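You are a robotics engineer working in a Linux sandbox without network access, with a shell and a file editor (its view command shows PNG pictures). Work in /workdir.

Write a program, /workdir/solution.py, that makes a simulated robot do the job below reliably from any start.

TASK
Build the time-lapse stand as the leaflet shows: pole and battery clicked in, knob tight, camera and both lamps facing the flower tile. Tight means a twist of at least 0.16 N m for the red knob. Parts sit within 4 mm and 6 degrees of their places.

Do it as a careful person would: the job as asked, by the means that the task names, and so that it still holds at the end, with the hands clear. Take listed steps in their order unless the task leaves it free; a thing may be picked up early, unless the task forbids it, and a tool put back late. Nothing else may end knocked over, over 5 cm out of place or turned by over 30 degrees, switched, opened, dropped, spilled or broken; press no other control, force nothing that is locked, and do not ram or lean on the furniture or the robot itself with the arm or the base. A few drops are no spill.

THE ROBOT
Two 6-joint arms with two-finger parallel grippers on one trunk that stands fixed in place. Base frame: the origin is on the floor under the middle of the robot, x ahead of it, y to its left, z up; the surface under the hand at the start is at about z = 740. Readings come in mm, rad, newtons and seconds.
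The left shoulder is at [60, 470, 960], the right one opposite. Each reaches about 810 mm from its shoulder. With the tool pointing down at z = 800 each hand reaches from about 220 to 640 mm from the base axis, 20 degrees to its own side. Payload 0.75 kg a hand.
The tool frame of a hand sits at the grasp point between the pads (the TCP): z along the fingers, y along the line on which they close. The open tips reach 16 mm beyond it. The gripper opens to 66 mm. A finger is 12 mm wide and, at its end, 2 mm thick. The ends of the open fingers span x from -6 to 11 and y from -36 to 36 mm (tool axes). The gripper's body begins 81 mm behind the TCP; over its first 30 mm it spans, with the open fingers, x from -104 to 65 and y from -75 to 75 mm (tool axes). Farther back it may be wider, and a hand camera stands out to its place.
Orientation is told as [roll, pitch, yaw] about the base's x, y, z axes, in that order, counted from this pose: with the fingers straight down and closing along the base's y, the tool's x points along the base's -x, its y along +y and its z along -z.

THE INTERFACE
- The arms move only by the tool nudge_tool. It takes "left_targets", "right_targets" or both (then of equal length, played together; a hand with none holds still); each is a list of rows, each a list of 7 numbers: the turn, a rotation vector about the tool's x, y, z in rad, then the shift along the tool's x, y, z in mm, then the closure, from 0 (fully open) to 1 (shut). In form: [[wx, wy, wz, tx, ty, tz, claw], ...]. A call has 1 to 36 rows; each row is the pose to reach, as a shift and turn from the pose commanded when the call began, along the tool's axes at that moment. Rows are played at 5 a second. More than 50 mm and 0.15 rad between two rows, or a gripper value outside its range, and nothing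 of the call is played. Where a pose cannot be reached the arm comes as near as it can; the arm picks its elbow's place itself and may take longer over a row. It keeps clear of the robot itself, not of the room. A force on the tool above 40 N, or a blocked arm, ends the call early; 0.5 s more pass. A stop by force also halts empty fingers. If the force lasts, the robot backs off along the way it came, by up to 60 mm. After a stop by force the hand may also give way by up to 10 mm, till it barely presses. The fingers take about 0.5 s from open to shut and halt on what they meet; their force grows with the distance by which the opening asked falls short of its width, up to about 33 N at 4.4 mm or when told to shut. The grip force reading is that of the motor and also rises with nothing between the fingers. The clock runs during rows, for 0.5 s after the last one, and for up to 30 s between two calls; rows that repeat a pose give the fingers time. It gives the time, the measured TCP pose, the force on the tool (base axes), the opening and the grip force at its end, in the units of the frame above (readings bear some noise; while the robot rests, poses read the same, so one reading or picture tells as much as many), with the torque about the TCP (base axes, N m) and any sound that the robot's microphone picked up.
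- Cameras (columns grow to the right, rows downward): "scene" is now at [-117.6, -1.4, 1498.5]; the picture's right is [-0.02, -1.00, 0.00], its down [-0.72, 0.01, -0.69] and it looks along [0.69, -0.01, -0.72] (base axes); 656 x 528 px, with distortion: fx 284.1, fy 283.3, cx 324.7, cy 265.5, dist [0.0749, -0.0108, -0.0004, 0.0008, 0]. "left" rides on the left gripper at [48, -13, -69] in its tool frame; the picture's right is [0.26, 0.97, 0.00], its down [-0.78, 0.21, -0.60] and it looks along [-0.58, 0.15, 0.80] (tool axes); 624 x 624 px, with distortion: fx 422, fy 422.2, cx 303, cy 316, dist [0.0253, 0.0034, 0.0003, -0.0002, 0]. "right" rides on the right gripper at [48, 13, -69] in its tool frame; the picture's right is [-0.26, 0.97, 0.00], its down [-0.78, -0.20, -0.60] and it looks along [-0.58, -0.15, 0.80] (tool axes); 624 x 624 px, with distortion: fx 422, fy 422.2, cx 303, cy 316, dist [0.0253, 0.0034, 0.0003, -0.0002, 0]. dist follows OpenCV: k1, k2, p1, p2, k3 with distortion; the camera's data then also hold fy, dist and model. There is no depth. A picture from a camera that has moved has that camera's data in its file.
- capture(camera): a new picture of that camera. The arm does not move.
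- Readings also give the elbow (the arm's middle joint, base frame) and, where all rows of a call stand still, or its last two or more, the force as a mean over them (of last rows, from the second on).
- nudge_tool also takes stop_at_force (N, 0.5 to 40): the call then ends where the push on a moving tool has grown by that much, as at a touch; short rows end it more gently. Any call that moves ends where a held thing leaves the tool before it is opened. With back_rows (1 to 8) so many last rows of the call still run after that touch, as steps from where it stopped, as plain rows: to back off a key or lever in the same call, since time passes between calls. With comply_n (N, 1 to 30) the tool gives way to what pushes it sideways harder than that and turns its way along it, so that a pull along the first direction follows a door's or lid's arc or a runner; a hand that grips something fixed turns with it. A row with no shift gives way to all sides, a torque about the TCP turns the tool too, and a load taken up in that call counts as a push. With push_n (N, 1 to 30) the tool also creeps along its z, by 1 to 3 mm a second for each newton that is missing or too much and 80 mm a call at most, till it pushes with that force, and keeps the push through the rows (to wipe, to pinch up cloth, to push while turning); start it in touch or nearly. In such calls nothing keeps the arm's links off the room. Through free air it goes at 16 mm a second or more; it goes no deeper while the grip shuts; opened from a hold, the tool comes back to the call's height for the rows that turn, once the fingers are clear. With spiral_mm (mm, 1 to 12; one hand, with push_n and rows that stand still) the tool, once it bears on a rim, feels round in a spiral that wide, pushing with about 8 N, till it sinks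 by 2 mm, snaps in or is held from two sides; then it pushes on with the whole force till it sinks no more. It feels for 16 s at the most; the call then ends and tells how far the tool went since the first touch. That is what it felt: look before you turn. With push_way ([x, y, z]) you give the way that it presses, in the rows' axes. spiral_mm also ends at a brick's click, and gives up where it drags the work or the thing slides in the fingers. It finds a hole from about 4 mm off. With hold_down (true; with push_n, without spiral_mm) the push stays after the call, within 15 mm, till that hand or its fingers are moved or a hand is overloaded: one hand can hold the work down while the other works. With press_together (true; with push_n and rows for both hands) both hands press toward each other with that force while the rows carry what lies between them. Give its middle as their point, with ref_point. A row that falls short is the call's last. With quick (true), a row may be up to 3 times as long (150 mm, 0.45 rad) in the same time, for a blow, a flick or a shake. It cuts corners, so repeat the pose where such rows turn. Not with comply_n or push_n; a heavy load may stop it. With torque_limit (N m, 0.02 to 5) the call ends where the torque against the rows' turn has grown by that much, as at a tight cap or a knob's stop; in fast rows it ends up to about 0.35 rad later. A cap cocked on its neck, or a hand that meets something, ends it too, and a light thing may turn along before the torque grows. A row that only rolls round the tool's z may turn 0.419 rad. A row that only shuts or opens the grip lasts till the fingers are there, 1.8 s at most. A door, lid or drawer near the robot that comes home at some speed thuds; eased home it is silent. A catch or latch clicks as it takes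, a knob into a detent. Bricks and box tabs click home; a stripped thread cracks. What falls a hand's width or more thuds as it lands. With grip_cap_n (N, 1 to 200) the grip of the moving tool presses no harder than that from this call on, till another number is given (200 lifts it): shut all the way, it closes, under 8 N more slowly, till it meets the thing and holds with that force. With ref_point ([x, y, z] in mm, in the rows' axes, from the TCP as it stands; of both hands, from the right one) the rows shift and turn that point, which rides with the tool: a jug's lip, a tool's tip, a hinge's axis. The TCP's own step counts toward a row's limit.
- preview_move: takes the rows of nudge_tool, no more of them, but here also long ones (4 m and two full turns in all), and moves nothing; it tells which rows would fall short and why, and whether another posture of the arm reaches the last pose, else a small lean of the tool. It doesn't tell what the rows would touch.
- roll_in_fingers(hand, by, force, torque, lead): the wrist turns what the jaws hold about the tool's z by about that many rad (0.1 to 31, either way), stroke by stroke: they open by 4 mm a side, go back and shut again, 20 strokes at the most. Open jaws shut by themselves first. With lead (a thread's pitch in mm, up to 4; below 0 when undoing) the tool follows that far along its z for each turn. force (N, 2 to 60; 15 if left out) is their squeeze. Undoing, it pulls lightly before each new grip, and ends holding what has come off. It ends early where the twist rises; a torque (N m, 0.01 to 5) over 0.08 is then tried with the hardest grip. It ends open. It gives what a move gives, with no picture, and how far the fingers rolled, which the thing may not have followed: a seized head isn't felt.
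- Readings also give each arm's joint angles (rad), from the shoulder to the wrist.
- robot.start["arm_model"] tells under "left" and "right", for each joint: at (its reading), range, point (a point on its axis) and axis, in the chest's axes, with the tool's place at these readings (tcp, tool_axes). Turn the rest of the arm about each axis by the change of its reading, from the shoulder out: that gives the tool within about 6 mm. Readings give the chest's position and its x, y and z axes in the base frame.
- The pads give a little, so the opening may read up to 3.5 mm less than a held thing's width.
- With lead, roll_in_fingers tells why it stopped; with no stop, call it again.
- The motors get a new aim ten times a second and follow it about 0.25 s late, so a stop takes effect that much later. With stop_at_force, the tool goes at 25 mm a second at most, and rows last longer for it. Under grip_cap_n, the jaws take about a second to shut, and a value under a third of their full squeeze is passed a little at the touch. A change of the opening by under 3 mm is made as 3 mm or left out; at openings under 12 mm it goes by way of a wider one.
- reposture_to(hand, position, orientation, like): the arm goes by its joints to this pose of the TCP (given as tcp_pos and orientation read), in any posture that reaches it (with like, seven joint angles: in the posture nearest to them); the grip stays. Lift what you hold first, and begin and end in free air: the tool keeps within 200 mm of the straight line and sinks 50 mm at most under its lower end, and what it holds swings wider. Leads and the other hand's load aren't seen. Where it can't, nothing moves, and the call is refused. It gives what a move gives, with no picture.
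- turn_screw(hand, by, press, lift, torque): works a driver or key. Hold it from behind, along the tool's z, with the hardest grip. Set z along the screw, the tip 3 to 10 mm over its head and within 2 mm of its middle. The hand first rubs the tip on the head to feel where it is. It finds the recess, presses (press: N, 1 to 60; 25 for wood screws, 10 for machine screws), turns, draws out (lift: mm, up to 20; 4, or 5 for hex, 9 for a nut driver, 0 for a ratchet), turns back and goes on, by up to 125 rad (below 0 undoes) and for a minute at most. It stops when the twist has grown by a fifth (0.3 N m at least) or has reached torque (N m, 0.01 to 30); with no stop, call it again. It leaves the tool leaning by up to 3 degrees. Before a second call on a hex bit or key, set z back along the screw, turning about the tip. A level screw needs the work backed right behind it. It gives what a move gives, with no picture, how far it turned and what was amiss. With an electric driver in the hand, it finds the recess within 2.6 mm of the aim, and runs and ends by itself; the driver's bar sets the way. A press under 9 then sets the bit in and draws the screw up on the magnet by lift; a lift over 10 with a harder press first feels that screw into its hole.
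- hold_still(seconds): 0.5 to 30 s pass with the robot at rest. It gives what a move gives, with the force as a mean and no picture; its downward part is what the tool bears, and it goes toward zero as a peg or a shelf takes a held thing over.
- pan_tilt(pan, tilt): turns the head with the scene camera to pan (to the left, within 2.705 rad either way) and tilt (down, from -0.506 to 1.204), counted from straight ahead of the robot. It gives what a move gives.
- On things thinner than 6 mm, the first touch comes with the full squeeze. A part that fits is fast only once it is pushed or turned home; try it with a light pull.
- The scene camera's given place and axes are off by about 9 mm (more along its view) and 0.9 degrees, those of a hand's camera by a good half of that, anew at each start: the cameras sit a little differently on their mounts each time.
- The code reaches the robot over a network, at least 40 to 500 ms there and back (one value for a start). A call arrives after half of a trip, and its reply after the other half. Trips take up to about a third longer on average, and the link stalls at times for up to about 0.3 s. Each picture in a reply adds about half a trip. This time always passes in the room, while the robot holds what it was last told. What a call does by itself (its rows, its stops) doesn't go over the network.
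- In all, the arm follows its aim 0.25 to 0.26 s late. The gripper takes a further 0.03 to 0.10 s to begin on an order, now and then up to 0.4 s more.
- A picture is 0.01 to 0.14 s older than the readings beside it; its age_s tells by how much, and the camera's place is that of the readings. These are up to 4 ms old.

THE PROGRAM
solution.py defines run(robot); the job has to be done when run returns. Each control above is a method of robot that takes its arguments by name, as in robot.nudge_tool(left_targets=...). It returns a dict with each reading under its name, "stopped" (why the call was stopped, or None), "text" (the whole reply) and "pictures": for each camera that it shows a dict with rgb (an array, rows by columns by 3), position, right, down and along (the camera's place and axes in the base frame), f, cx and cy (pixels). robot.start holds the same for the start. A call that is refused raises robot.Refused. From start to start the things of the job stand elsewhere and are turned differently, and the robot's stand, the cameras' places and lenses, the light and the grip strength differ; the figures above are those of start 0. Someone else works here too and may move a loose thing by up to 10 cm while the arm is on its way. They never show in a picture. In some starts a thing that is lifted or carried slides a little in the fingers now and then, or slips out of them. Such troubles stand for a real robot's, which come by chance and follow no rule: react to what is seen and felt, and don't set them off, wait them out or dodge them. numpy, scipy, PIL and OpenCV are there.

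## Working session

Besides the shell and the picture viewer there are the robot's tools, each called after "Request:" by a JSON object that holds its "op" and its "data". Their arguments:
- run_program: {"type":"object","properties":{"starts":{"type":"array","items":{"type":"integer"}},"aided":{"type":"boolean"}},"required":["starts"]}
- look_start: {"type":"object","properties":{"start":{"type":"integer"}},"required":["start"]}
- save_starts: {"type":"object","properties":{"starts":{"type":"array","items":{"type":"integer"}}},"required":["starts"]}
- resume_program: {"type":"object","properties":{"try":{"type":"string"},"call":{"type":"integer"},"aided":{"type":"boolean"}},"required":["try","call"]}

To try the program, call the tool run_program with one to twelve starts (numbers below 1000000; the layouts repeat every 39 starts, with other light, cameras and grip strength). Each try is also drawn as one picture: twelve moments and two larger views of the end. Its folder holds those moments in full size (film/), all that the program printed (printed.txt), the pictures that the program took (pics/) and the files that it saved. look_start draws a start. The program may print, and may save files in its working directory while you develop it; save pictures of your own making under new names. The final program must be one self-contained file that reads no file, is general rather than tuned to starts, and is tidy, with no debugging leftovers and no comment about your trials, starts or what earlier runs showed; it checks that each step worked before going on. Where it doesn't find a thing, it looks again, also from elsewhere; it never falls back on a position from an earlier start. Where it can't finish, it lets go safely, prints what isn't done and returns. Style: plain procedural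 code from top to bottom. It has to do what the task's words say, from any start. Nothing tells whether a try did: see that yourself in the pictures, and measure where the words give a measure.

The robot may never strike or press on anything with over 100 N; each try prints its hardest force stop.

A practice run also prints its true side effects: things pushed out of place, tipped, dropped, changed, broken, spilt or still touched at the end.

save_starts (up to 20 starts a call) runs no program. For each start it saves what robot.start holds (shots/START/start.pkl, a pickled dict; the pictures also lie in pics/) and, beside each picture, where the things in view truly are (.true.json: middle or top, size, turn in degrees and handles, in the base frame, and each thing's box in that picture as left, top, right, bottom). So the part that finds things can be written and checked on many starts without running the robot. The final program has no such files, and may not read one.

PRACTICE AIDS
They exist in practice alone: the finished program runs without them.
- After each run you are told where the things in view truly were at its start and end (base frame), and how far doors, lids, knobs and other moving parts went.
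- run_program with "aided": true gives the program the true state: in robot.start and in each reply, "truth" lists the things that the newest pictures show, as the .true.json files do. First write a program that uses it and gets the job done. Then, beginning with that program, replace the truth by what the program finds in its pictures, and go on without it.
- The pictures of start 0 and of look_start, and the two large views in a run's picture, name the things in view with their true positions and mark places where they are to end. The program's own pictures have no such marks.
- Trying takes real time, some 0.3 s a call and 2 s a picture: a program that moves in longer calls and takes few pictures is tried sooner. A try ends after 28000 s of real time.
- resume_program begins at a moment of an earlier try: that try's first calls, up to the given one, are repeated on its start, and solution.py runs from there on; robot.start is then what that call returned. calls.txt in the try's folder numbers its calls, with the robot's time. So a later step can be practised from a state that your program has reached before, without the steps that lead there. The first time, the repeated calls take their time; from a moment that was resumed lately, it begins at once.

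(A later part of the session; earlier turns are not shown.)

```bash
cd /workdir; cat src/30_arms.py src/40_paths.py
```

```text
# ---------------------------------------------------------------- the arms

UPPER_ARM, UPPER_OFFSET, FOREARM, HAND = np.hypot(300, 59.55), np.arctan2(59.55, 300), 300.0, 199.7
LOWEST = np.array([-1.9, -1.2, UPPER_OFFSET + 0.3, -2.3, 0.25, -2.95])
HIGHEST = np.array([1.9, 1.17, 2.85, 2.3, 2.12, 2.95])
# Friction leaves a joint at SAG + PLAY from its command after moving down its range, at SAG - PLAY after moving up.
SAG = np.array([0, 11, -3, 0, 3, 0]) * 1e-3
PLAY = np.array([1.5, 11, 4, 2, 1, 1]) * 1e-3
# Spread of the joints' zero points, the shoulder's pose and the hand's pose.
CALIBRATION_SPREAD = np.r_[[0.012] * 3, [0.044] * 3, [0.005] * 3, 8, 5, 1.5, [0.005] * 3, [1.5] * 3]
OPEN = 66.0


def read_tool(name):
    turned = Rotation.from_euler('xyz', job.reading[name + '_orientation']).as_rotvec()
    return shift(job.reading[name + '_tcp_pos']) @ turn(turned) @ turn(Y, np.pi)


def camera_pose(picture):
    M = shift(picture['position'])
    M[:3, :3] = Rotation.from_matrix(np.array([picture['right'], picture['down'], picture['along']]).T).as_matrix()
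    return M


def make_arm(name, side):
    arm = Record(name=name, side=side, shoulder=np.array([60, 470 * side, 960.0]), errors=np.zeros(18),
                          held=None, grip=None, claw=0.0, sightings=[], doubt=(0.05, 8.0))
    arm.mount = arm.camera = inv(read_tool(name)) @ camera_pose(job.reading['pictures'][name])
    take_reading(arm)
    start_afresh(arm)
    arm.rest = solve(arm, shift([250, 420 * side, 1080]) @ turn(Z, -0.25 * side) @ turn(Y, np.pi))[0]
    return arm


def chain(arm, q):
    """The elbow's place and the tool's pose as the motors tell them."""
    upper = shift(arm.shoulder) @ turn(Z, q[..., 0]) @ turn(Y, q[..., 1]) @ shift([59.55, 0, 300])
    wrist = upper @ turn(Y, q[..., 2]) @ shift(FOREARM * Z) @ turn(Z, q[..., 3]) @ turn(Y, q[..., 4])
    return upper[..., :3, 3], wrist @ turn(Z, q[..., 5]) @ shift(HAND * Z)


def joints_for(arm, M):
    """The joint angles at which the motors tell the pose M, with the wrist bent forwards."""
    w = M[..., :3, 3] - HAND * M[..., :3, 2] - arm.shoulder
    waist = np.arctan2(w[..., 1], w[..., 0])
    bend = np.arccos(np.clip((norm(w) ** 2 - UPPER_ARM ** 2 - FOREARM ** 2) / (2 * UPPER_ARM * FOREARM), -1, 1))
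    lean = (np.arctan2(norm(w[..., :2]), w[..., 2])
            - np.arctan2(FOREARM * np.sin(bend), UPPER_ARM + FOREARM * np.cos(bend)))
    W = turn(Y, -lean - bend) @ turn(Z, -waist) @ M
    return np.stack([waist, lean - UPPER_OFFSET, bend + UPPER_OFFSET, np.arctan2(W[..., 1, 2], W[..., 0, 2]),
                     tilt(W), np.arctan2(W[..., 2, 1], -W[..., 2, 0])], -1)


def tool_pose(arm, q=None, errors=None):
    """Where the tool truly is at these joint readings, by the arm's calibration."""
    errors = arm.errors if errors is None else errors
    told = chain(arm, (arm.q if q is None else q) + errors[:6])[1]
    return twist(errors[6:12], arm.shoulder) @ told @ twist(errors[12:])


def solve(arm, M):
    """The joint readings that put the tool truly at M, and how far they keep from their limits."""
    q = joints_for(arm, inv(twist(arm.errors[6:12], arm.shoulder)) @ M @ inv(twist(arm.errors[12:]))) - arm.errors[:6]
    return q, np.minimum(q - LOWEST, HIGHEST - q).min(-1)


def take_reading(arm):
    arm.q = joints_for(arm, read_tool(arm.name))
    arm.opening = job.reading[arm.name + '_width']
    arm.force = np.array(job.reading[arm.name + '_wrist_force'])


def note(reading):
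    job.reading = reading
    for arm in job.arms:
        take_reading(arm)


def send(arm, commands, **options):
    """Plays commanded poses as they are. Returns why the robot stopped early, or None."""
    for start in range(0, len(commands), 36):
        part = commands[start:start + 36]
        rows = np.c_[untwist(inv(arm.command) @ part), [arm.claw] * len(part)]
        note(job.robot.nudge_tool(**{arm.name + '_targets': rows.tolist()}, **options))
        arm.command = part[-1]
        if job.reading['stopped']:
            start_afresh(arm)
            return job.reading['stopped']
    return None


def start_afresh(arm):
    """After a stop the robot takes the measured pose as the commanded one."""
    arm.command, arm.goal, arm.aim, arm.way = read_tool(arm.name), tool_pose(arm), arm.q, np.zeros(6)


def play(arm, path, step=35.0, **options):
    """Moves through joint readings, at most step mm a row, and commands each joint ahead by its friction."""
    commands = []
    for goal in path:
        start = arm.aim
        way = np.clip(arm.way + (goal - start) / 0.002, -1, 1)
        last = commands[-1] if commands else arm.command
        for count in range(1, 400):
            u = np.linspace(0, 1, count + 1)[1:, None]
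            ways = np.clip(arm.way + u * (goal - start) / 0.002, -1, 1)
            poses = chain(arm, start + u * (goal - start) - SAG + ways * PLAY)[1]
            moves = untwist(inv(np.r_[last[None], poses[:-1]]) @ poses)
            smooth = norm(np.diff(chain(arm, start + np.r_[[[0]], u] * (goal - start))[1][:, :3, 3], axis=0))
            if (norm(moves[:, :3]).max() < 0.14 and norm(moves[:, 3:]).max() < 48 and smooth.max() <= step
                    and np.abs(goal - start).max() < 0.15 * count):
                break
        commands += list(poses)
        arm.aim, arm.way = goal, way
    return send(arm, np.array(commands), **options)


def glide(arm, M, step=15.0, **options):
    """Moves the tool to M on a straight line, keeping the trim that settling has found."""
    start = arm.goal
    x = untwist(M @ inv(start), start[:3, 3])
    count = int(max(norm(x[3:]) / step, norm(x[:3]) / (0.006 * step))) + 1
    path, margin = solve(arm, between(start, M, count))
    if margin.min() < -0.12:
        raise Trouble('the %s arm cannot follow a straight line there' % arm.name)
    trim = arm.aim - solve(arm, start)[0]
    arm.goal = M
    return play(arm, path + trim, step * 1.5, **options)


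def settle(arm, M, across=0.6, upright=2.0, point=np.zeros(3), tries=7):
    """Trims the command till a point of the tool is where M puts it. Returns the miss that is left."""
    glide(arm, M)
    for attempt in range(tries + 1):
        now = tool_pose(arm)
        miss = untwist(M @ inv(now), apply(now, point))
        if attempt == tries or norm(miss[3:5]) < across and abs(miss[5]) < upright and norm(miss[:3]) < across / 60:
            return miss
        if abs(miss[5]) < 0.7 * upright:
            miss[5] = 0
        miss *= min(1.0, 10 / max(norm(miss[3:]), 1e-9))
        play(arm, [arm.aim + 0.85 * (solve(arm, twist(miss, apply(now, point)) @ now)[0] - arm.q)])


def set_opening(arm, opening, **options):
    arm.claw = float(np.clip(1 - opening / OPEN, 0, 1))
    return send(arm, arm.command[None], **options)


# ---------------------------------------------------------------- free space

HAND_BODY = np.r_[
    np.c_[grid([-22, 22], np.linspace(-75, 75, 9), [-82, -108]), [4] * 36],
    np.c_[grid([-102, -80, -60, -40], [-23, 0, 23], [-92, -135]), [4] * 24],
    np.c_[grid([-15, 15], [-20, 0, 20], [-78]), [3] * 6],
    [[0, 0, z, 38] for z in (-130, -165, -200)]]
HAND_CAMERA = np.c_[grid([43, 64], [-14, 0, 14], [-61, -84]), [3] * 12]
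FINGER_SKIN = np.array([(-0.5 - 22.3 * u + a * (10 + 35 * u), 5.9 * u + b * (1.6 + 22.4 * u), 15.8 - 64.4 * u, 2 * u)
                        for u in (0, 0.08, 0.17, 0.28, 0.42, 0.6, 0.8, 1) for a in (0, 0.5, 1) for b in (0, 1)]
                       + [(x, y, -64, 2) for x in (-26, 27) for y in (6, 33)])


def hand_balls(arm, opening):
    """Balls (x, y, z, radius) that cover the hand, in the tool's frame."""
    finger = FINGER_SKIN + [0, opening / 2, 0, 0]
    return np.r_[finger, finger * [1, -1, 1, 1], HAND_BODY, HAND_CAMERA - [0, 13 * arm.side, 0, 0]]


def limb_points(arm, q, tools):
    """Points along the forearm and the outer half of the upper arm."""
    elbow, wrist = chain(arm, q)[0], apply(tools, -HAND * Z)
    return np.stack([wrist + u * (elbow - wrist) for u in (0.2, 0.35, 0.5, 0.67, 0.83, 1)]
                    + [elbow + u * (arm.shoulder - elbow) for u in (0.25, 0.5)], -2)


def room_left(P, radii, ignore=()):
    """For each set of balls, the least distance to the table, the room and the known things."""
    x, y, z = np.moveaxis(P, -1, 0)
    free = np.minimum.reduce([z - job.floor, np.maximum(x - 185, z - 845), np.maximum(job.back - x, z - 1030),
                              np.maximum(650 - np.abs(y), z - 1000), 860 - x]) - radii
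    radii = np.broadcast_to(radii, free.shape)
    for thing in job.things:
        if thing.pose is None or thing in ignore:
            continue
        near = z - radii < apply(thing.pose, thing.shape.corners)[:, 2].max() + 30
        local = apply(inv(thing.pose), P[near])
        gap = norm(np.maximum(np.abs(local - thing.shape.middle) - thing.shape.half, 0))
        close = gap - radii[near] < 30
        gap[close] = np.maximum(outside(thing.shape, local[close]), np.where(gap[close] > 0, gap[close], -99))
        free[near] = np.minimum(free[near], gap - radii[near])
    return np.minimum(free.min(-1), 30)


def clearance(arm, q, opening, ignore=(), load=None):
    """How far the arm, and the points of a load in the tool's frame, keep from everything at each of the joints q."""
    tools, balls = tool_pose(arm, q), hand_balls(arm, opening)
    if load is not None:
        balls = np.r_[balls, np.c_[load, np.zeros(len(load))]]
    hand, limbs = apply(tools, balls[:, :3]), limb_points(arm, q, tools)
    P, radii = np.concatenate([hand, limbs], 1), np.r_[balls[:, 3], [42] * limbs.shape[1]]
    free = room_left(P, radii, ignore)
    plain = balls[:, 3] < 10
    own = norm(hand[:, plain, None] - limbs[:, None, 1:3]).min((1, 2)) - 32
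    stand = np.maximum(norm(hand[..., :2] - arm.shoulder[:2]) - 110, hand[..., 2] - 1030).min(1)
    return np.minimum.reduce([free, 2 * own, stand])


def apart(arm, q, other):
    """The distance between this arm at each of the joints q and the other arm where it stands."""
    def balls(a, joints):
        tools = tool_pose(a, joints)
        hand = np.array([[0, 0, -15.0], [0, 45, -80], [0, -45, -80], [-65, 0, -115], [30, 0, -85], [0, 0, -170]])
        return np.concatenate([apply(tools, hand), limb_points(a, joints, tools)], -2)
    return norm(balls(arm, q)[:, :, None] - balls(other, other.q)).min((1, 2)) - 110


def other_arm(arm):
    return job.arms[arm is job.arms[0]]


def load_points(arm):
    if arm.held is None:
        return None
    return apply(arm.grip, np.r_[some(arm.held.shape.points, 70), some(arm.held.shape.corners, 24)])


def free_at(arm, q):
    """The clearance of the arm as it is, with what it holds, at each of the joints q."""
    return np.minimum(clearance(arm, q, arm.opening, [arm.held], load_points(arm)), apart(arm, q, other_arm(arm)))


def raised(arm, q):
    """Postures above q that can serve as way points."""
    M = tool_pose(arm, q)
    inward = unit((arm.shoulder - M[:3, 3]) * [1, 1, 0])
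    moves = [up * Z + back * inward for up, back in ((40, 0), (90, 0), (90, 50), (160, 30), (230, 90))]
    above, margin = solve(arm, shift(moves + [-70 * M[:3, 2]]) @ M)
    return [q] + list(above[margin > -0.02])


def route(arm, goal):
    """A short way through joint readings to the goal that keeps clear of everything."""
    ends = np.array([arm.q, goal])
    end_points, end_room = tool_pose(arm, ends)[:, :3, 3], free_at(arm, ends)
    weights = np.array([450, 450, 350, 130, 180, 110])
    known = {}

    def spare(a, b):
        key = tuple(np.r_[a, b])
        if key not in known:
            q = np.linspace(a, b, int(norm((b - a) * weights) / 14) + 2)
            from_ends = norm(tool_pose(arm, q)[:, None, :3, 3] - end_points)
            known[key] = (free_at(arm, q) - np.minimum((end_room + 0.25 * from_ends).min(1), 28)).min()
        return known[key]

    high = np.r_[(arm.q[0] + goal[0]) / 2, arm.rest[1:5], goal[5]]
    ways = [[arm.q, a] + via + [b, goal] for a in raised(arm, arm.q) for b in raised(arm, goal)
            for via in ([], [high], [arm.rest])]
    best, most = None, -12
    for way in sorted(ways, key=lambda w: norm(np.diff(w, axis=0) * weights).sum()):
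        least = 0
        for a, b in zip(way, way[1:]):
            if least > most:
                least = min(least, spare(a, b))
        if least > most:
            best, most = way, least
        if most > -2:
            break
    if best is None:
        raise Trouble('no free way for the %s arm' % arm.name)
    return [b for a, b in zip(best, best[1:]) if np.abs(b - a).max() > 1e-9] or [goal]


def travel(arm, goal):
    """Takes the arm through free air to these joint readings."""
    other = other_arm(arm)
    if apart(arm, np.linspace(arm.q, goal, 12), other).min() < 40 and np.abs(other.q - other.rest).max() > 0.1:
        park(other)
    way = route(arm, goal)
    arm.goal = tool_pose(arm, goal)
    stopped = play(arm, way, 28 if arm.held else 40)
    if stopped:
        arm.goal = tool_pose(arm)
        raise Trouble('the %s arm was stopped on its way: %s' % (arm.name, stopped))


def park(arm):
    if np.abs(arm.q - arm.rest).max() > 0.1:
        arm.goal = tool_pose(arm, arm.rest)
        play(arm, route(arm, arm.rest), 40)
```

```bash
cd /workdir; cat src/50_vision.py src/62_calibrate.py
```

```text
# ---------------------------------------------------------------- measuring in pictures

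def make_view(arm, picture):
    """A picture without lens distortion, with what the arm was doing when it was taken."""
    K = np.array([[picture['f'], 0, picture['cx']], [0, picture['fy'], picture['cy']], [0, 0, 1]])
    maps = cv2.initUndistortRectifyMap(K, np.array(picture['dist']), None, K, picture['rgb'].shape[1::-1], cv2.CV_32F)
    image = cv2.remap(picture['rgb'].astype(np.float32), *maps, cv2.INTER_LINEAR, borderMode=cv2.BORDER_REPLICATE)
    view = Record(arm=arm, K=K, image=cv2.GaussianBlur(image, (0, 0), 0.5), opening=arm.opening, maps={},
                           q=joints_for(arm, camera_pose(picture) @ inv(arm.camera)))
    locate_view(view)
    return view


def locate_view(view):
    """Places the view by the arm's readings. Its slack is the covariance of that place, as a twist about pivot."""
    view.pose = tool_pose(view.arm, view.q) @ view.arm.mount
    view.pivot, view.slack = view.pose[:3, 3], np.diag(np.repeat(view.arm.doubt, 3) ** 2)


def snapshot(arm):
    view = make_view(arm, job.robot.capture(camera=arm.name)['pictures'][arm.name])
    arm.q = view.q
    return view


def project(view, C):
    """Pixels of points in the camera's frame."""
    return C[..., :2] / np.maximum(C[..., 2:], 1.0) * np.diag(view.K)[:2] + view.K[:2, 2]


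def in_picture(view, pixels, border=4):
    return ((pixels > border) & (pixels < np.array(view.image.shape[1::-1]) - border - 1)).all(-1)


def sample(image, pixels):
    flat = pixels.astype(np.float32).reshape(len(pixels), -1, 2)
    values = [cv2.remap(image, part, None, cv2.INTER_LINEAR, borderMode=cv2.BORDER_REPLICATE)
              for part in np.split(flat, range(30000, len(flat), 30000))]
    return np.concatenate(values).reshape(pixels.shape[:-1] + image.shape[2:])


def blockers(view, ignore):
    """The shapes that may hide something in this view, with their poses in the camera's frame."""
    return [(finger_shape(view.opening), inv(view.arm.mount))] + [
        (t.shape, inv(view.pose) @ t.pose) for t in job.things if t.pose is not None and t not in ignore]


def unhidden(C, shapes):
    """Which points in the camera's frame none of the shapes hides."""
    seen = np.ones(len(C), bool)
    for shape, M in shapes:
        middle, reach = apply(M, shape.middle), norm(shape.half)
        near = seen & (norm(np.cross(unit(C), middle)) < reach) & (norm(C) > norm(middle) - reach)
        if near.any():
            seen[near] = ~hidden(shape, inv(M)[:3, 3], apply(inv(M), C[near] - 4 * unit(C[near])), 0.7)
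    return seen


def visible_edges(shape, M, view, shapes):
    """Points, directions and weights of the edges of a shape that show when it is at M in the camera's frame."""
    eye = inv(M)[:3, 3]
    ray = unit(eye - shape.points)
    front1, front2 = (shape.n1 * ray).sum(1) > 0, (shape.n2 * ray).sum(1) > 0
    outline = front1 != front2
    out, side = unit(shape.n1 + shape.n2), unit(np.cross(shape.along, ray))
    side *= np.sign((side * out).sum(1))[:, None]
    P = shape.points + shape.radius[:, None] * np.where(outline[:, None], side, out)
    C = apply(M, P)
    shown = front1 & front2 & ~shape.smooth | outline & ~shape.hollow
    i = np.flatnonzero(shown & (C[:, 2] > 15) & in_picture(view, project(view, C))
                       & (np.abs((ray * shape.along).sum(1)) < 0.97))
    i = i[~hidden(shape, eye, P[i] + (0.25 + 0.45 * shape.radius[i, None]) * out[i])]
    i = i[unhidden(C[i], shapes)]
    weights = np.where(outline, 1, np.where(shape.radius > 1.1, 0.1, 0.6)) * np.where(shape.hollow, 0.3, 1)
    return P[i], shape.along[i], weights[i]


def edge_candidates(view, pixels, along, reach):
    """Offsets and strengths of the picture's edges across each pixel, and the directions across."""
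    across = along[:, ::-1] * [1, -1]
    offsets = np.arange(-reach - 1, reach + 1.01, 0.5)
    profile = sample(view.image, pixels[:, None, None] + offsets[:, None, None] * across[:, None, None]
                     + np.array([[-1.5], [0], [1.5]]) * along[:, None, None]).mean(2)
    step = np.sqrt(((profile[:, 4:] - profile[:, :-4]) ** 2).mean(2))
    before, here, after = step[:, :-2], step[:, 1:-1], step[:, 2:]
    fine = np.clip(0.25 * (before - after) / np.minimum(before - 2 * here + after, -1e-6), -0.5, 0.5)
    step = step * 8 / np.sqrt((profile[:, 4:] + profile[:, :-4]).mean(2) / 2 + 8)
    size = step[:, 1:-1]
    strength = size ** 2 / (size ** 2 + 25) * np.sqrt(size / np.maximum(step.max(1, keepdims=True), 1e-6))
    return offsets[3:-3] + fine, strength * ((here >= before) & (here > after)), across


def moved_pivot(covariance, offset):
    A = np.eye(6)
    A[3:, :3] = np.cross(np.eye(3), offset).T
    return A @ covariance @ A.T


def fit(shape, start, views, spread, ignore=(), blurs=(5, 3, 2, 1.2, 0.8), only_fingers=False):
    """Moves a shape from the pose start till its edges lie on those in the views.

    spread is how far it may be off, as a turn and a shift along the room's axes. Each view may be off by its slack.
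    Gives the pose, the share of edges that were found (score), and for each view the pose that suits it best.
    """
    centre = apply(start, shape.middle)
    prior = np.diag(1 / np.array(spread, float) ** 2)
    x = np.zeros(6)
    parts = [Record(view=v, x=np.zeros(6), shapes=[] if only_fingers else blockers(v, ignore), score=0.0,
                             tie=np.linalg.inv(moved_pivot(v.slack, centre - v.pivot))) for v in views]
    for blur in blurs:
        for p in parts:
            M = twist(p.x, centre) @ start
            local = inv(p.view.pose) @ M
            P, along, p.weights = visible_edges(shape, local, p.view, p.shapes)
            p.information = np.zeros((6, 6))
            if len(P) < 8:
                p.weights = p.weights[:0]
                continue
            C = apply(local, P)
            pixels = project(p.view, C)
            along = unit(project(p.view, apply(local, P + 0.3 * along)) - pixels)
            p.offsets, p.strength, across = edge_candidates(p.view, pixels, along, int(2.5 * blur + 1.5))
            push = p.view.K[0, 0] / C[:, 2:] * np.c_[across, -(across * C[:, :2]).sum(1) / C[:, 2]]
            push = push @ p.view.pose[:3, :3].T
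            p.J = np.c_[np.cross(apply(M, P) - apply(M, shape.middle), push), push]
            p.offsets += (p.J @ p.x)[:, None]
        used = [p for p in parts if len(p.weights)]
        for _ in range(4):
            A, b = prior.copy(), np.zeros(6)
            for p in used:
                match = p.strength * np.exp(-0.5 * ((p.offsets - (p.J @ p.x)[:, None]) / blur) ** 2)
                total = match.sum(1)
                weights = 0.3 / blur ** 2 * p.weights * total / (total + 0.15)
                p.information = p.J.T @ (weights[:, None] * p.J)
                p.pull = p.J.T @ (weights * (match * p.offsets).sum(1) / (total + 1e-9))
                p.covariance = np.linalg.inv(p.information + p.tie)
                p.score = p.weights @ np.minimum(1.5 * match.max(1), 1) / p.weights.sum()
                A += p.tie @ p.covariance @ p.information
                b += p.tie @ p.covariance @ p.pull
            x = np.linalg.solve(A, b)
            for p in parts:
                p.x = p.covariance @ (p.pull + p.tie @ x) if len(p.weights) else x
    for p in parts:
        p.pose, p.amount = twist(p.x, centre) @ start, p.weights.sum()
    amount = sum(p.amount for p in parts)
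    return Record(pose=twist(x, centre) @ start, covariance=np.linalg.inv(A), parts=parts, amount=amount,
                           centre=centre + x[3:], score=sum(p.score * p.amount for p in parts) / (amount + 1e-9))


def edge_map(view, blur):
    """For twelve directions, how near each pixel is to an edge of that direction."""
    if blur not in view.maps:
        image = cv2.GaussianBlur(np.sqrt(view.image + 8) * 16, (0, 0), 0.8)
        gx, gy = cv2.Sobel(image, cv2.CV_32F, 1, 0) / 4, cv2.Sobel(image, cv2.CV_32F, 0, 1) / 4
        xx, xy, yy = (gx * gx).mean(2), (gx * gy).mean(2), (gy * gy).mean(2)
        angle, strength = 0.5 * np.arctan2(2 * xy, xx - yy), (xx + yy) / (xx + yy + 25)
        disc = cv2.getStructuringElement(cv2.MORPH_ELLIPSE, (2 * blur + 1, 2 * blur + 1))
        layers = [cv2.GaussianBlur(cv2.dilate(strength * np.cos(angle - k * np.pi / 12) ** 16, disc), (0, 0),
                                   blur / 2 + 0.3) for k in range(12)]
        view.maps[blur] = np.array([layer - 0.7 * cv2.blur(layer, (41, 41)) for layer in layers], np.float16)
    return view.maps[blur]


def edge_match(view, P, along, poses, blur=4):
    """How well edge points lie on the picture's edges at each of many poses in the camera's frame."""
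    pixels = project(view, apply(poses, P))
    way = project(view, apply(poses, P + along)) - pixels
    layer = np.round(np.arctan2(way[..., 0], -way[..., 1]) * 12 / np.pi).astype(int) % 12
    inside = in_picture(view, pixels, 0)
    u, v = np.moveaxis(np.round(pixels).astype(int), -1, 0) * inside
    return (edge_map(view, blur)[layer, v, u] * inside).mean(-1, dtype=float)


def sharp_edges(shape, M, view, shapes, count=120):
    P, along, weights = visible_edges(shape, M, view, shapes)
    chosen = some(np.flatnonzero(weights > 0.4), count)
    return P[chosen], along[chosen]


def find_mount(arm, views):
    """Measures how the camera sits on the hand, from the edges of the open fingers."""
    shape, start = finger_shape(OPEN), inv(arm.camera)
    fixed = [Record(**{**vars(v), 'pose': EYE, 'pivot': np.zeros(3), 'slack': 1e-9 * np.eye(6)})
             for v in views]
    poses = shift(grid(*[np.arange(-12, 12.1, 1.5)] * 2, np.arange(-21, 22, 3))) @ start
    match = sum(edge_match(v, *sharp_edges(shape, start, v, []), poses) for v in views)
    fits = [fit(shape, poses[i], fixed, [0.002] * 3 + [6] * 3, only_fingers=True) for i in np.argsort(-match)[:3]]
    best = max(fits, key=lambda f: f.score)
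    arm.mount = inv(best.pose)
    return best.score


def viewpoints(arm, target, distance, lowest=0.8):
    """Joint readings from which the camera has the target in plain sight, and the directions in which it looks."""
    count = 900
    around, spin = job.random.uniform(-np.pi, np.pi, (2, count))
    down = np.arcsin(job.random.uniform(np.sin(lowest), 1, count))
    cameras = (shift(target) @ turn(Z, around) @ turn(Y, np.pi / 2 + down) @ turn(Z, spin)
               @ shift(-distance * Z) @ turn(X, -0.19))
    tools = cameras @ inv(arm.mount)
    q, margin = solve(arm, tools)
    keep = np.flatnonzero((margin > 0.06) & (tools[:, 2, 2] < -0.3) & (np.abs(q[:, 3]) < 1.7) & (q[:, 4] > 0.4))
    keep = keep[clearance(arm, q[keep], arm.opening, [arm.held], load_points(arm)) > 22]
    return q[keep], unit(target - cameras[keep, :3, 3])


# ---------------------------------------------------------------- calibrating the arms

def sight(view, thing, wide):
    """Fits a known thing in one view whose own place is in doubt by up to wide rad."""
    local = inv(view.pose) @ thing.pose
    P, along = sharp_edges(thing.shape, local, view, blockers(view, [thing])[:1])
    if len(P) < 20:
        return None
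    steps = np.arange(-wide, wide + 1e-6, 0.012)
    turns = grid(steps, steps, np.linspace(-0.7, 0.7, 5) * wide)
    match = edge_match(view, P, along, turn(turns) @ local)
    fits = []
    for _ in range(3):
        best = turns[match.argmax()]
        match[norm(turns - best) < 0.03] = -1
        loose = Record(**{**vars(view), 'pose': view.pose @ turn(-best),
                                   'slack': np.diag(np.repeat([0.05, 20.0], 3) ** 2)})
        result = fit(thing.shape, thing.pose, [loose], [1e-4] * 6, [thing], (7, 5, 3, 2, 1.2, 0.8))
        fits.append((result.score * result.amount ** 0.3, result.score, inv(loose.pose) @ result.parts[0].pose))
        if result.score > 0.85:
            break
    _, score, local = max(fits, key=lambda f: f[0])
    return Record(q=view.q, local=local, score=score)


def on_table(x, y, angle):
    return shift([x, y, TABLE]) @ turn(Z, angle)


def calibrate(base):
    """Finds both arms' errors and the base's pose from all sightings of the base."""
    def misses(x):
        out = [x[3:] / np.tile(CALIBRATION_SPREAD, 2)]
        for arm, errors in zip(job.arms, x[3:].reshape(2, -1)):
            if arm.sightings:
                cameras = tool_pose(arm, np.array([s.q for s in arm.sightings]), errors) @ arm.mount
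                seen = cameras @ np.array([s.local for s in arm.sightings])
                out.append((untwist(inv(on_table(*x[:3])) @ seen) / np.repeat([0.004, 1.2], 3)).ravel())
        return np.concatenate(out)

    start = np.r_[base.pose[:2, 3], heading(base.pose), job.arms[0].errors, job.arms[1].errors]
    scale = np.r_[5, 5, 0.01, np.tile(CALIBRATION_SPREAD, 2)]
    x = least_squares(misses, start, x_scale=scale, loss='soft_l1', f_scale=2.5).x
    base.pose = on_table(*x[:3])
    for arm, errors in zip(job.arms, x[3:].reshape(2, -1)):
        arm.errors = errors
        arm.goal = tool_pose(arm, arm.aim)
        arm.doubt = (0.005, 1.5) if len(arm.sightings) > 3 else (0.03, 6.0)
```

```bash
cd /workdir; cat src/60_finding.py; cat solution.py; cat dev/data.py dev/findall.py dev/calall.py dev/build.py
```

```text
# ---------------------------------------------------------------- finding things by colour and shape

# Against the table's colour: log(red / green), log(blue / green), their spreads, least and most log brightness.
COLOURS = np.array([(0.05, 0.0, 0.11, 0.11, -5, -0.45), (0.07, -0.04, 0.04, 0.06, -0.45, 2),
                    (0.74, -0.72, 0.2, 0.35, -2, 2), (1.15, -0.1, 0.4, 0.2, -3, 2), (-0.17, -0.13, 0.07, 0.08, -2, 0.3),
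                    (0.06, -0.07, 0.13, 0.13, 0.2, 2), (0.25, -0.34, 0.1, 0.14, -1.1, 1),
                    (0.08, -0.05, 0.045, 0.06, -0.1, 2), (0, 0, 0.04, 0.05, -0.6, 0.5)], np.float32)
CELL = 3.0
CORNER = np.array([150, -620, TABLE])
CELLS = (415, 230)
LEVELS = np.r_[0:48:4, 48:190:9]
# The ways in which a thing may lie, as turns from upright.
FLAT, TIPPED = [EYE], [turn(X, a * np.pi / 2) for a in (1, -1, 2)] + [turn(Y, np.pi / 2)]
RESTS = {
    'base': FLAT, 'lamp board': FLAT, 'boom board': FLAT, 'leaflet': FLAT,
    'battery': [EYE, turn(X, np.pi / 2), turn(Y, np.pi / 2)],
    'tile': [EYE, turn(X, np.pi / 2)],
    'lamp': [EYE, turn(X, 1.43), turn(X, -np.pi / 2), turn(Y, 1.4), turn(Y, -1.4)],
    'pole': [EYE, turn(X, np.pi / 2)],
    'boom': [EYE, turn(X, 2.95), turn(Y, np.pi / 2), turn(Y, -np.pi / 2)],
    'knob': [EYE, turn(X, np.pi), turn(X, np.pi / 2), turn(X, 0.92)],
    'camera': [EYE, turn(X, np.pi), turn(X, np.pi / 2), turn(X, 0.6), turn(Y, 0.45), turn(Y, np.pi / 2)],
    'weight': [EYE, turn(X, np.pi / 2)],
}


def chroma(view):
    logs = np.log(cv2.blur(view.image, (3, 3)) + 2)
    return np.dstack([logs[..., 0] - logs[..., 1], logs[..., 2] - logs[..., 1], logs[..., 1]])


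def learn_table_colour(arm, views):
    """The table's colour in this arm's camera: the commonest greyish colour on the table's plane."""
    P = np.c_[grid(np.arange(330, 620, 6), np.arange(-560, 560, 6)), [TABLE] * 49 * 187]
    seen = []
    for view in views:
        C = apply(inv(view.pose), P)
        pixels = project(view, C)
        seen.append(sample(chroma(view), pixels[in_picture(view, pixels) & unhidden(C, blockers(view, ())[:1])]))
    seen = np.concatenate(seen)
    seen = seen[norm(seen[:, :2] - [-0.05, 0.03]) < 0.16]
    arm.table_colour = np.median(seen[seen[:, 2] > np.percentile(seen[:, 2], 85) - 0.4], 0)


def colour_map(view, colour):
    """How much each pixel looks like the colour."""
    if 'chroma' not in view.maps:
        c = chroma(view) - view.arm.table_colour
        table = c[..., 2][(norm(c[..., :2]) < 0.035) & (np.abs(c[..., 2]) < 0.45)]
        c[..., 2] -= np.median(table) if len(table) > 8000 else 0
        view.maps['chroma'] = c.astype(np.float16)
    c, (a, b, spread_a, spread_b, low, high) = view.maps['chroma'].astype(np.float32), COLOURS[colour]
    off = ((c[..., 0] - a) / spread_a) ** 2 + ((c[..., 1] - b) / spread_b) ** 2
    return np.clip(np.minimum(c[..., 2] - low, high - c[..., 2]) / 0.2 + 0.5, 0, 1) / (1 + off * off)


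def silhouette(view, solids):
    """The pixels that solids cover, each given with its pose in the camera's frame."""
    mask = np.zeros(view.image.shape[:2], np.uint8)
    for solid, M in solids:
        C = apply(M, solid.rings.reshape(-1, 3))
        if C[:, 2].max() > 5:
            pixels = np.clip(project(view, np.c_[C[:, :2], np.maximum(C[:, 2], 5)]), -5000, 5000)
            cv2.fillConvexPoly(mask, cv2.convexHull(pixels.round().astype(np.int32)), 1)
    return cv2.dilate(mask, np.ones((5, 5), np.uint8))


def evidence(views, colour, ignore):
    """For each cell of the space over the table, how many of the views that see it show this colour there.

    What a known thing of that colour explains counts against it.
    """
    sums = np.zeros((len(LEVELS), *CELLS, 2), np.float32)
    for view in views:
        shapes = blockers(view, ignore)
        clear = 1 - silhouette(view, [(s, shapes[0][1]) for s in shapes[0][0].solids])
        known = silhouette(view, [(s, M) for shape, M in shapes[1:] for s in shape.solids
                                  if s.colour == colour or colour == METAL and s.colour in (WHITE, PAPER)])
        both = np.dstack([colour_map(view, colour) * clear * (1 - known), clear * (1 - 0.6 * known)]).astype(np.float32)
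        to_camera = inv(view.pose)[:3]
        for k, level in enumerate(LEVELS):
            H = view.K @ np.c_[to_camera[:, :2] * CELL, to_camera @ np.r_[CORNER + level * Z, 1]]
            layer = cv2.warpPerspective(both, H, CELLS[::-1], flags=cv2.INTER_LINEAR | cv2.WARP_INVERSE_MAP)
            layer[H[2, 0] * np.arange(CELLS[1]) + H[2, 1] * np.arange(CELLS[0])[:, None] + H[2, 2] < 40] = 0
            sums[k] += layer
    return sums[..., 0] / (sums[..., 1] + 0.25), sums[..., 1]


def look_up(volume, P):
    column, row = np.moveaxis(np.round((P[..., :2] - CORNER[:2]) / CELL).astype(int), -1, 0)
    level = np.searchsorted((LEVELS[1:] + LEVELS[:-1]) / 2, P[..., 2] - TABLE)
    return volume[level, row.clip(0, CELLS[0] - 1), column.clip(0, CELLS[1] - 1)]


def surface_height(P, ignore=()):
    """The height of the table, board or base top under each point."""
    height = np.full(P.shape[:-1], TABLE)
    for thing in job.things:
        if thing.pose is not None and thing.name in ('base', 'lamp board', 'boom board') and thing not in ignore:
            inside = (np.abs(apply(inv(thing.pose), np.c_[P[..., :2], height]))[:, :2] < thing.shape.half[:2]).all(1)
            height[inside] = TABLE + (20 if thing.name == 'base' else 6)
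    return height


def resting(shape, rest):
    """The pose of a shape that lies on z = 0 in this way, with its middle over the origin."""
    M = rest @ shift(-shape.middle)
    return shift(-apply(M, shape.corners)[:, 2].min() * Z) @ M


def surround(shape, M):
    """Points beside a shape at M, level with its inside."""
    P = apply(M, np.concatenate([P for _, P in shape.filling]))
    around = (P[:, None] + apply(turn(Z, np.arange(8) * np.pi / 4), 13 * X)).reshape(-1, 3)
    gap = np.min([outside(shape, apply(inv(M), around + up * Z)) for up in (-12, 0, 12)], 0)
    return some(around[gap > 4], 50)


def colour_score(shape, volumes, M, ring):
    inside = sum(look_up(volumes[c], apply(M, P)).sum(-1) for c, P in shape.filling)
    inside = inside / sum(len(P) for _, P in shape.filling)
    return inside - 0.6 * look_up(volumes[shape.colour], apply(M, ring)).mean(-1)


def guesses(thing, volumes, near, reach):
    """The poses at which the thing's colours are best found, a few for each way of lying."""
    shape, size = thing.shape, norm(thing.shape.half[:2])
    step = np.clip(size / 11, 4, 12)
    places = grid(np.arange(220, 830, step), np.arange(-560, 560, step), [0])
    places = places[norm(places[:, :2] - near[:2]) < reach]
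    places[:, 2] = surface_height(places, [thing])
    found = []
    for rest in RESTS[thing.name]:
        M = resting(shape, rest)
        ring = apply(inv(M), surround(shape, M))
        core = apply(M, dict(shape.filling)[shape.colour]).mean(0)
        level = look_up(volumes[shape.colour], places + core[2] * Z)
        spots = places[np.argsort(-level)[:min(700, (level > 0.25).sum())]]
        if not len(spots):
            continue
        angles = np.arange(0, 2 * np.pi, np.pi / 15)
        poses = (shift(spots)[:, None] @ turn(Z, angles) @ shift(-core * [1, 1, 0]) @ M).reshape(-1, 4, 4)
        scores = np.concatenate([colour_score(shape, volumes, part, ring) for part in np.array_split(poses, 8)])
        for _ in range(4):
            best = poses[scores.argmax()]
            centre = apply(best, shape.middle)
            scores[(norm(apply(poses, shape.middle) - centre) < 0.4 * size)
                   & (np.abs(rotvec(poses @ inv(best))[:, 2]) < 0.7)] = -1
            for spread in (1.0, 0.5):
                steps = job.random.normal(size=(150, 6)) * [0, 0, 0.1, step, step, 2] * spread
                tries = twist(steps, centre) @ best
                values = colour_score(shape, volumes, tries, ring)
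                best = tries[values.argmax()]
            found.append((values.max(), best, ring))
    return sorted(found, key=lambda g: -g[0])


def best_views(thing, M, views, count):
    """The views that show the most of a thing at M from the nearest."""
    P = apply(M, some(thing.shape.points, 40))

    def worth(view):
        C = apply(inv(view.pose), P)
        seen = in_picture(view, project(view, C)) & (C[:, 2] > 20) & unhidden(C, blockers(view, [thing]))
        return seen.mean() ** 2 / norm(C).mean()
    return sorted(views, key=worth, reverse=True)[:count]


def search(thing, views, near=np.zeros(3), reach=2000):
    """Looks for a thing in the views. Gives the best fit, with its quality between 0 and 1, or None."""
    volumes = {c: evidence(views, c, [thing])[0] for c, _ in thing.shape.filling}
    spread = [0.25] * 3 + [8] * 3 if len(RESTS[thing.name]) > 1 else [0.004, 0.004, 0.15, 12, 12, 1]
    candidates = guesses(thing, volumes, near, reach)
    fits = []
    for value, M, ring in candidates[:12]:
        if value > 0.45 * candidates[0][0]:
            result = fit(thing.shape, M, best_views(thing, M, views, 4), spread, [thing], (7, 5, 3, 2, 1.2, 1))
            result.colour = max(0.0, colour_score(thing.shape, volumes, result.pose, ring))
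            sunk = TABLE - apply(result.pose, thing.shape.corners)[:, 2].min()
            result.quality = result.score * (result.colour / candidates[0][0]) ** 0.5 * (0.7 if sunk > 7 else 1)
            fits.append(result)
    return max(fits, key=lambda f: f.quality, default=None)


import sys; sys.path.insert(0,'/workdir/dev')
from sol import *
import json
def run(robot):
    job.robot, job.reading, job.random, job.things = robot, robot.start, np.random.default_rng(0), []
    job.floor, job.back = 925, 610
    job.arms = [make_arm('left',1), make_arm('right',-1)]
    log=[]; T={}
    def shot(arm,tag):
        c=robot.capture(camera=arm.name); p=c['pictures'][arm.name]
        for t in c['truth']:
            if t not in T.setdefault(t['name'],[]): T[t['name']].append(t)
        log.append(dict(arm=arm.name,tag=tag,pos=list(map(float,p['position']))))
    def look(arm,target,dist,seen,tag,lowest=0.9):
        q,d=viewpoints(arm,np.array(target,float),dist,lowest)
        if not len(q): print('none',tag); return
        s=-0.1*np.abs(q-arm.q).max(1)
        if tag=='base': s=s+np.min([norm((q-a)*[2,2,2,1,1,.5]) for a,b in seen]+[np.full(len(q),3)],0)
        elif seen: s=s+np.min([norm(d-b) for a,b in seen],0)
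        else: s=s-2*d[:,2]
        i=s.argmax(); travel(arm,q[i]); seen.append((q[i],d[i])); shot(arm,tag)
    for arm in job.arms: park(arm)
    for arm in job.arms:
        shot(arm,'rest')
        seen=[]; look(arm,[490,20*arm.side,740],450,seen,'middle')
        b=np.array(T['stand base'][0]['centre']) if 'stand base' in T else np.array([480,0,760])
        for k in range(6): look(arm,b,[300,350][k%2],seen,'base',0.75)
        seen=[]
        for k in range(3): look(arm,[470,270*arm.side,745],400,seen,'side')
        look(arm,[630,270*arm.side,745],380,[],'far')
        look(arm,[360,270*arm.side,745],380,[],'near')
        M=shift([330,200*arm.side,1100])@turn(Z,-0.3*arm.side)@turn(Y,np.pi-0.3)
        travel(arm,solve(arm,M)[0]); shot(arm,'leaflet')
        park(arm)
    json.dump(dict(log=log,truth=T),open('log.json','w'))
import sys,glob,json,pickle,os; sys.path.insert(0,'/workdir/dev')
import build; build.build()
from sol import *
import sol
np.set_printoptions(precision=2,suppress=True,linewidth=180)
RUNS=sorted(glob.glob('/workdir/runs/01[234]_start*'),key=lambda r:int(r.split('start')[1]))
NAMES={'stand base':'base','flower tile':'tile','camera boom':'boom','counterweight':'weight','little camera':'camera','little lamp':'lamp','orange battery':'battery','square pole':'pole','red knob':'knob','pole and lamp board':'lamp board','boom and camera board':'boom board','camera stand leaflet':'leaflet'}
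def picture(f):
    p=json.load(open(f[:-4]+'.json')); p['rgb']=cv2.imread(f)[:,:,::-1].copy(); return p
def true_pose(t,sg=1):
    k=NAMES[t['name']]
    return shift(t['centre'])@turn(Z,np.radians(t['yaw']))@turn(X,sg*np.radians(t['tilt']))@shift(-SHAPES[k].middle)
def begin(run):
    s=int(run.split('start')[1]); st=pickle.load(open(f'/workdir/shots/{s%39}/start.pkl','rb'))
    job.reading,job.random,job.things=st,np.random.default_rng(0),[]
    job.floor,job.back=925,610
    job.arms=[make_arm('left',1),make_arm('right',-1)]
def load(run,cal=True):
    begin(run); L=json.load(open(run+'/log.json'))
    fs=[f for f in sorted(glob.glob(run+'/pics/*.png')) if '/000_' not in f]
    if cal:
        c=pickle.load(open(run+'/cal.pkl','rb'))
        for a in job.arms: a.mount,a.errors=c[a.name]; a.doubt=(0.005,1.5)
    V=[]
    for f,l in zip(fs,L['log']):
        v=make_view(job.arms[l['arm']=='right'],picture(f)); v.tag=l['tag']; V.append(v)
    T=[]
    for n,ts in L['truth'].items():
        for t in ts:
            if not any(u['name']==n and np.abs(np.subtract(u['centre'],t['centre'])).max()<4 for u in T): T.append(t)
    return V,T,(c if cal else None)
def draw(view,items,crop=None,size=400,gamma=0.6):
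    im=np.clip(255*(view.image/200.)**gamma,0,255).astype(np.uint8); H,W=im.shape[:2]
    pts=[]
    for s,M in items:
        l=inv(view.pose)@M; pts.append(project(view,apply(l,visible_edges(s,l,view,[(finger_shape(view.opening),inv(view.arm.mount))])[0])))
    x0,y0,s=0,0,max(H,W)
    if crop is not None and len(pts[0]):
        a,b=pts[0].min(0),pts[0].max(0); s=(b-a).max()+2*crop; x0,y0=(a+b)/2-s/2
    k=size/s
    im=cv2.warpAffine(im,np.array([[k,0,-k*x0],[0,k,-k*y0]]),(size,size),flags=cv2.INTER_CUBIC)
    for j,p in enumerate(pts):
        for u,v in p: cv2.circle(im,(int((u-x0)*k*16),int((v-y0)*k*16)),12,[(0,255,0),(255,0,255),(0,255,255),(255,255,0),(255,0,0),(0,0,255)][j%6],-1,cv2.LINE_AA,4)
    return im[::-1,::-1].copy()
def sheet(ims,cols,out='/tmp/a.png'):
    ims=list(ims)
    while len(ims)%cols: ims.append(0*ims[0])
    cv2.imwrite(out,np.vstack([np.hstack(ims[i:i+cols]) for i in range(0,len(ims),cols)])[:,:,::-1])
from data import *
import time
SYM={'battery':[turn(a,np.pi) for a in (X,Y,Z)],'tile':[turn(Z,k*np.pi/2) for k in range(4)],'pole':[turn(Z,k*np.pi/2) for k in range(4)],'knob':[turn(Z,k*np.pi/3) for k in range(6)],'camera':[turn(Z,np.pi)]}
def err(name,M,T,G):
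    best=(999,0,0)
    for t in T:
        if NAMES[t['name']]==name:
            d=norm(apply(M,SHAPES[name].middle)-apply(G,np.array(t['centre'])))
            a=np.degrees(tilt(M)); 
            if name in('battery',): a=min(a,180-a)
            if d<best[0]: best=(d,a-t['tilt'],0 if name in('weight','knob','tile','pole') else (np.degrees(heading(M))-t['yaw']+(90 if name in SYM else 180))%(180 if name in SYM else 360)-(90 if name in SYM else 180))
    return best
if __name__=='__main__':
  for run in eval('RUNS[%s]'%sys.argv[1]):
    t0=time.time(); V,T,c=load(run); G=c['base']@inv(true_pose([t for t in T if t['name']=='stand base'][0]))
    for a in job.arms: learn_table_colour(a,[v for v in V if v.arm is a and v.tag in('rest','middle')])
    out=run[-7:]; res=[]
    for name in ['base','lamp board','boom board','leaflet','battery','knob','tile','camera','boom','pole','lamp','lamp','weight']:
        t=Record(name=name,shape=SHAPES[name],pose=None); job.things.append(t)
        side='right' if name in('boom board','tile','camera','boom') else 'left'
        vs=[v for v in V if v.tag in('middle','side','far','near','leaflet') and (v.arm.name==side or name in('base','leaflet'))]
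        near=np.array([470,300 if side=='left' else -280,0]) if 'board' in name else np.zeros(3)
        f=search(t,vs,near,220 if 'board' in name else 2000)
        if f is None: out+=' | %s NONE'%name; continue
        t.pose=f.pose; e=err(name,f.pose,T,G); res.append((name,f.pose,f.score,f.colour,e))
        if (e[0]>7 or abs(e[1])>8 or abs(e[2])>8) and not(e[0]==999 and name in('leaflet','lamp board')) or f.score<.55: out+=' | %s s%.2f c%.2f e%.0f %.0f %.0f'%(name,f.score,f.colour,*e)
    print(out,'%.0fs'%(time.time()-t0),flush=True); pickle.dump(res,open(run+'/found.pkl','wb'))
from data import *
import time
for run in RUNS[int(sys.argv[1])::2]:
    t0=time.time(); V,T,_=load(run,False); tb=[t for t in T if t['name']=='stand base'][0]
    base=Record(shape=SHAPES['base'],pose=true_pose(tb)); job.things=[base]; out=''
    for arm in job.arms:
        vs=[v for v in V if v.arm is arm]
        sc=find_mount(arm,[v for v in vs if v.tag in('rest','middle')]); m1=arm.mount
        sc2=find_mount(arm,[v for v in vs if v.tag in('far','near','leaflet')]); out+=' mount %.2f %.2f d %s'%(sc,sc2,untwist(inv(m1)@arm.mount)[3:].round(1)); ss=[]
        for v in vs:
            if v.tag in('middle','base'):
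                locate_view(v); s=sight(v,base,0.13 if len(arm.sightings)<3 else 0.05); ss.append(s.score); v.maps.clear()
                if s.score>0.75: arm.sightings.append(s); calibrate(base)
        out+=' min %.2f n%d'%(min(ss),len(arm.sightings))
    res=np.array([untwist(inv(base.pose)@tool_pose(a,s.q)@a.mount@s.local) for a in job.arms for s in a.sightings])
    print(run[-7:],out,'res',np.degrees(res[:,:3].std()).round(2),res[:,3:].std().round(2),'base err',untwist(inv(true_pose(tb))@base.pose)[2:5]*[57,1,1],'%.0fs'%(time.time()-t0),flush=True)
    pickle.dump({**{a.name:(a.mount,a.errors) for a in job.arms},'base':base.pose},open(run+'/cal.pkl','wb'))
import glob
def build(out='/workdir/dev/sol.py'):
    s=''.join(open(f).read() for f in sorted(glob.glob('/workdir/src/*.py')))
    open(out,'w').write(s.rstrip()+'\n'); return s
if __name__=='__main__': build()
```

```bash
cd /workdir; ls runs; ls runs/012_start0 2>/dev/null; cat shots/0/pics/000_scene.true.json | head -50
```

```text
003_start5
004_start0
005_start30
006_start16
006_start30
007_start30
008_start16
008_start19
008_start21
009_start0
010_start0
011_start0
012_start12
013_start0
013_start1
013_start10
013_start11
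013_start13
013_start15
013_start17
013_start3
013_start5
013_start7
013_start8
013_start9
014_start20
014_start21
014_start22
014_start23
014_start25
014_start26
014_start29
014_start32
014_start33
014_start36
014_start37
014_start38
{"time_s": 0.0, "things": [{"name": "stand base", "centre": [415.0, -11.0, 763.0], "size": [250.0, 190.0, 46.0], "yaw": -89.0, "tilt": 0, "foot_top_z": [740.0, 786.0], "box": [283, 285, 369, 342]}, {"name": "flower tile", "centre": [305.0, -213.0, 754.0], "size": [56.0, 56.0, 16.0], "yaw": -110.0, "tilt": 0, "foot_top_z": [746.0, 762.0], "box": [384, 330, 408, 355]}, {"name": "camera boom", "centre": [479.0, -193.0, 765.0], "size": [67.0, 196.0, 38.0], "yaw": -86.0, "tilt": 0, "foot_top_z": [746.0, 784.0], "box": [370, 269, 397, 321]}, {"name": "counterweight", "centre": [321.0, 266.0, 756.0], "size": [38.0, 38.0, 20.0], "yaw": 87.0, "tilt": 0, "foot_top_z": [746.0, 766.0], "box": [222, 333, 238, 348]}, {"name": "little camera", "centre": [682.0, -246.0, 758.0], "size": [56.0, 40.0, 37.0], "yaw": 0.0, "tilt": 0, "foot_top_z": [740.0, 777.0], "box": [379, 244, 392, 258]}, {"name": "little lamp", "centre": [439.0, 257.0, 764.0], "size": [44.0, 31.0, 108.0], "yaw": 67.0, "tilt": 81, "foot_top_z": [733.0, 796.0], "box": [222, 296, 258, 311]}, {"name": "little lamp", "centre": [440.0, 167.0, 755.0], "size": [44.0, 31.0, 108.0], "yaw": 89.0, "tilt": 82, "foot_top_z": [732.0, 778.0], "box": [263, 292, 278, 321]}, {"name": "orange battery", "centre": [389.0, 260.0, 759.0], "size": [56.0, 26.0, 36.0], "yaw": -155.0, "tilt": 90, "foot_top_z": [746.0, 772.0], "box": [228, 309, 245, 331]}, {"name": "square pole", "centre": [490.0, 299.0, 833.0], "size": [26.0, 26.0, 174.0], "yaw": -95.0, "tilt": 0, "foot_top_z": [746.0, 920.0], "box": [215, 260, 236, 297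]}, {"name": "red knob", "centre": [345.0, 175.0, 758.0], "size": [39.0, 34.0, 25.0], "yaw": 26.0, "tilt": 0, "foot_top_z": [746.0, 771.0], "box": [255, 324, 269, 337]}, {"name": "pole and lamp board", "centre": [416.0, 259.0, 750.0], "size": [190.0, 240.0, 20.0], "yaw": -94.0, "tilt": 0, "foot_top_z": [740.0, 760.0], "box": [195, 285, 276, 353]}, {"name": "boom and camera board", "centre": [408.0, -265.0, 748.0], "size": [200.0, 240.0, 17.0], "yaw": -90.0, "tilt": 0, "foot_top_z": [740.0, 757.0], "box": [369, 284, 450, 350]}, {"name": "camera stand leaflet", "centre": [746.0, 109.0, 873.0], "size": [420.0, 193.0, 265.0], "yaw": -108.0, "tilt": 0, "foot_top_z": [740.0, 1005.0], "box": [233, 170, 352, 273]}]}
```

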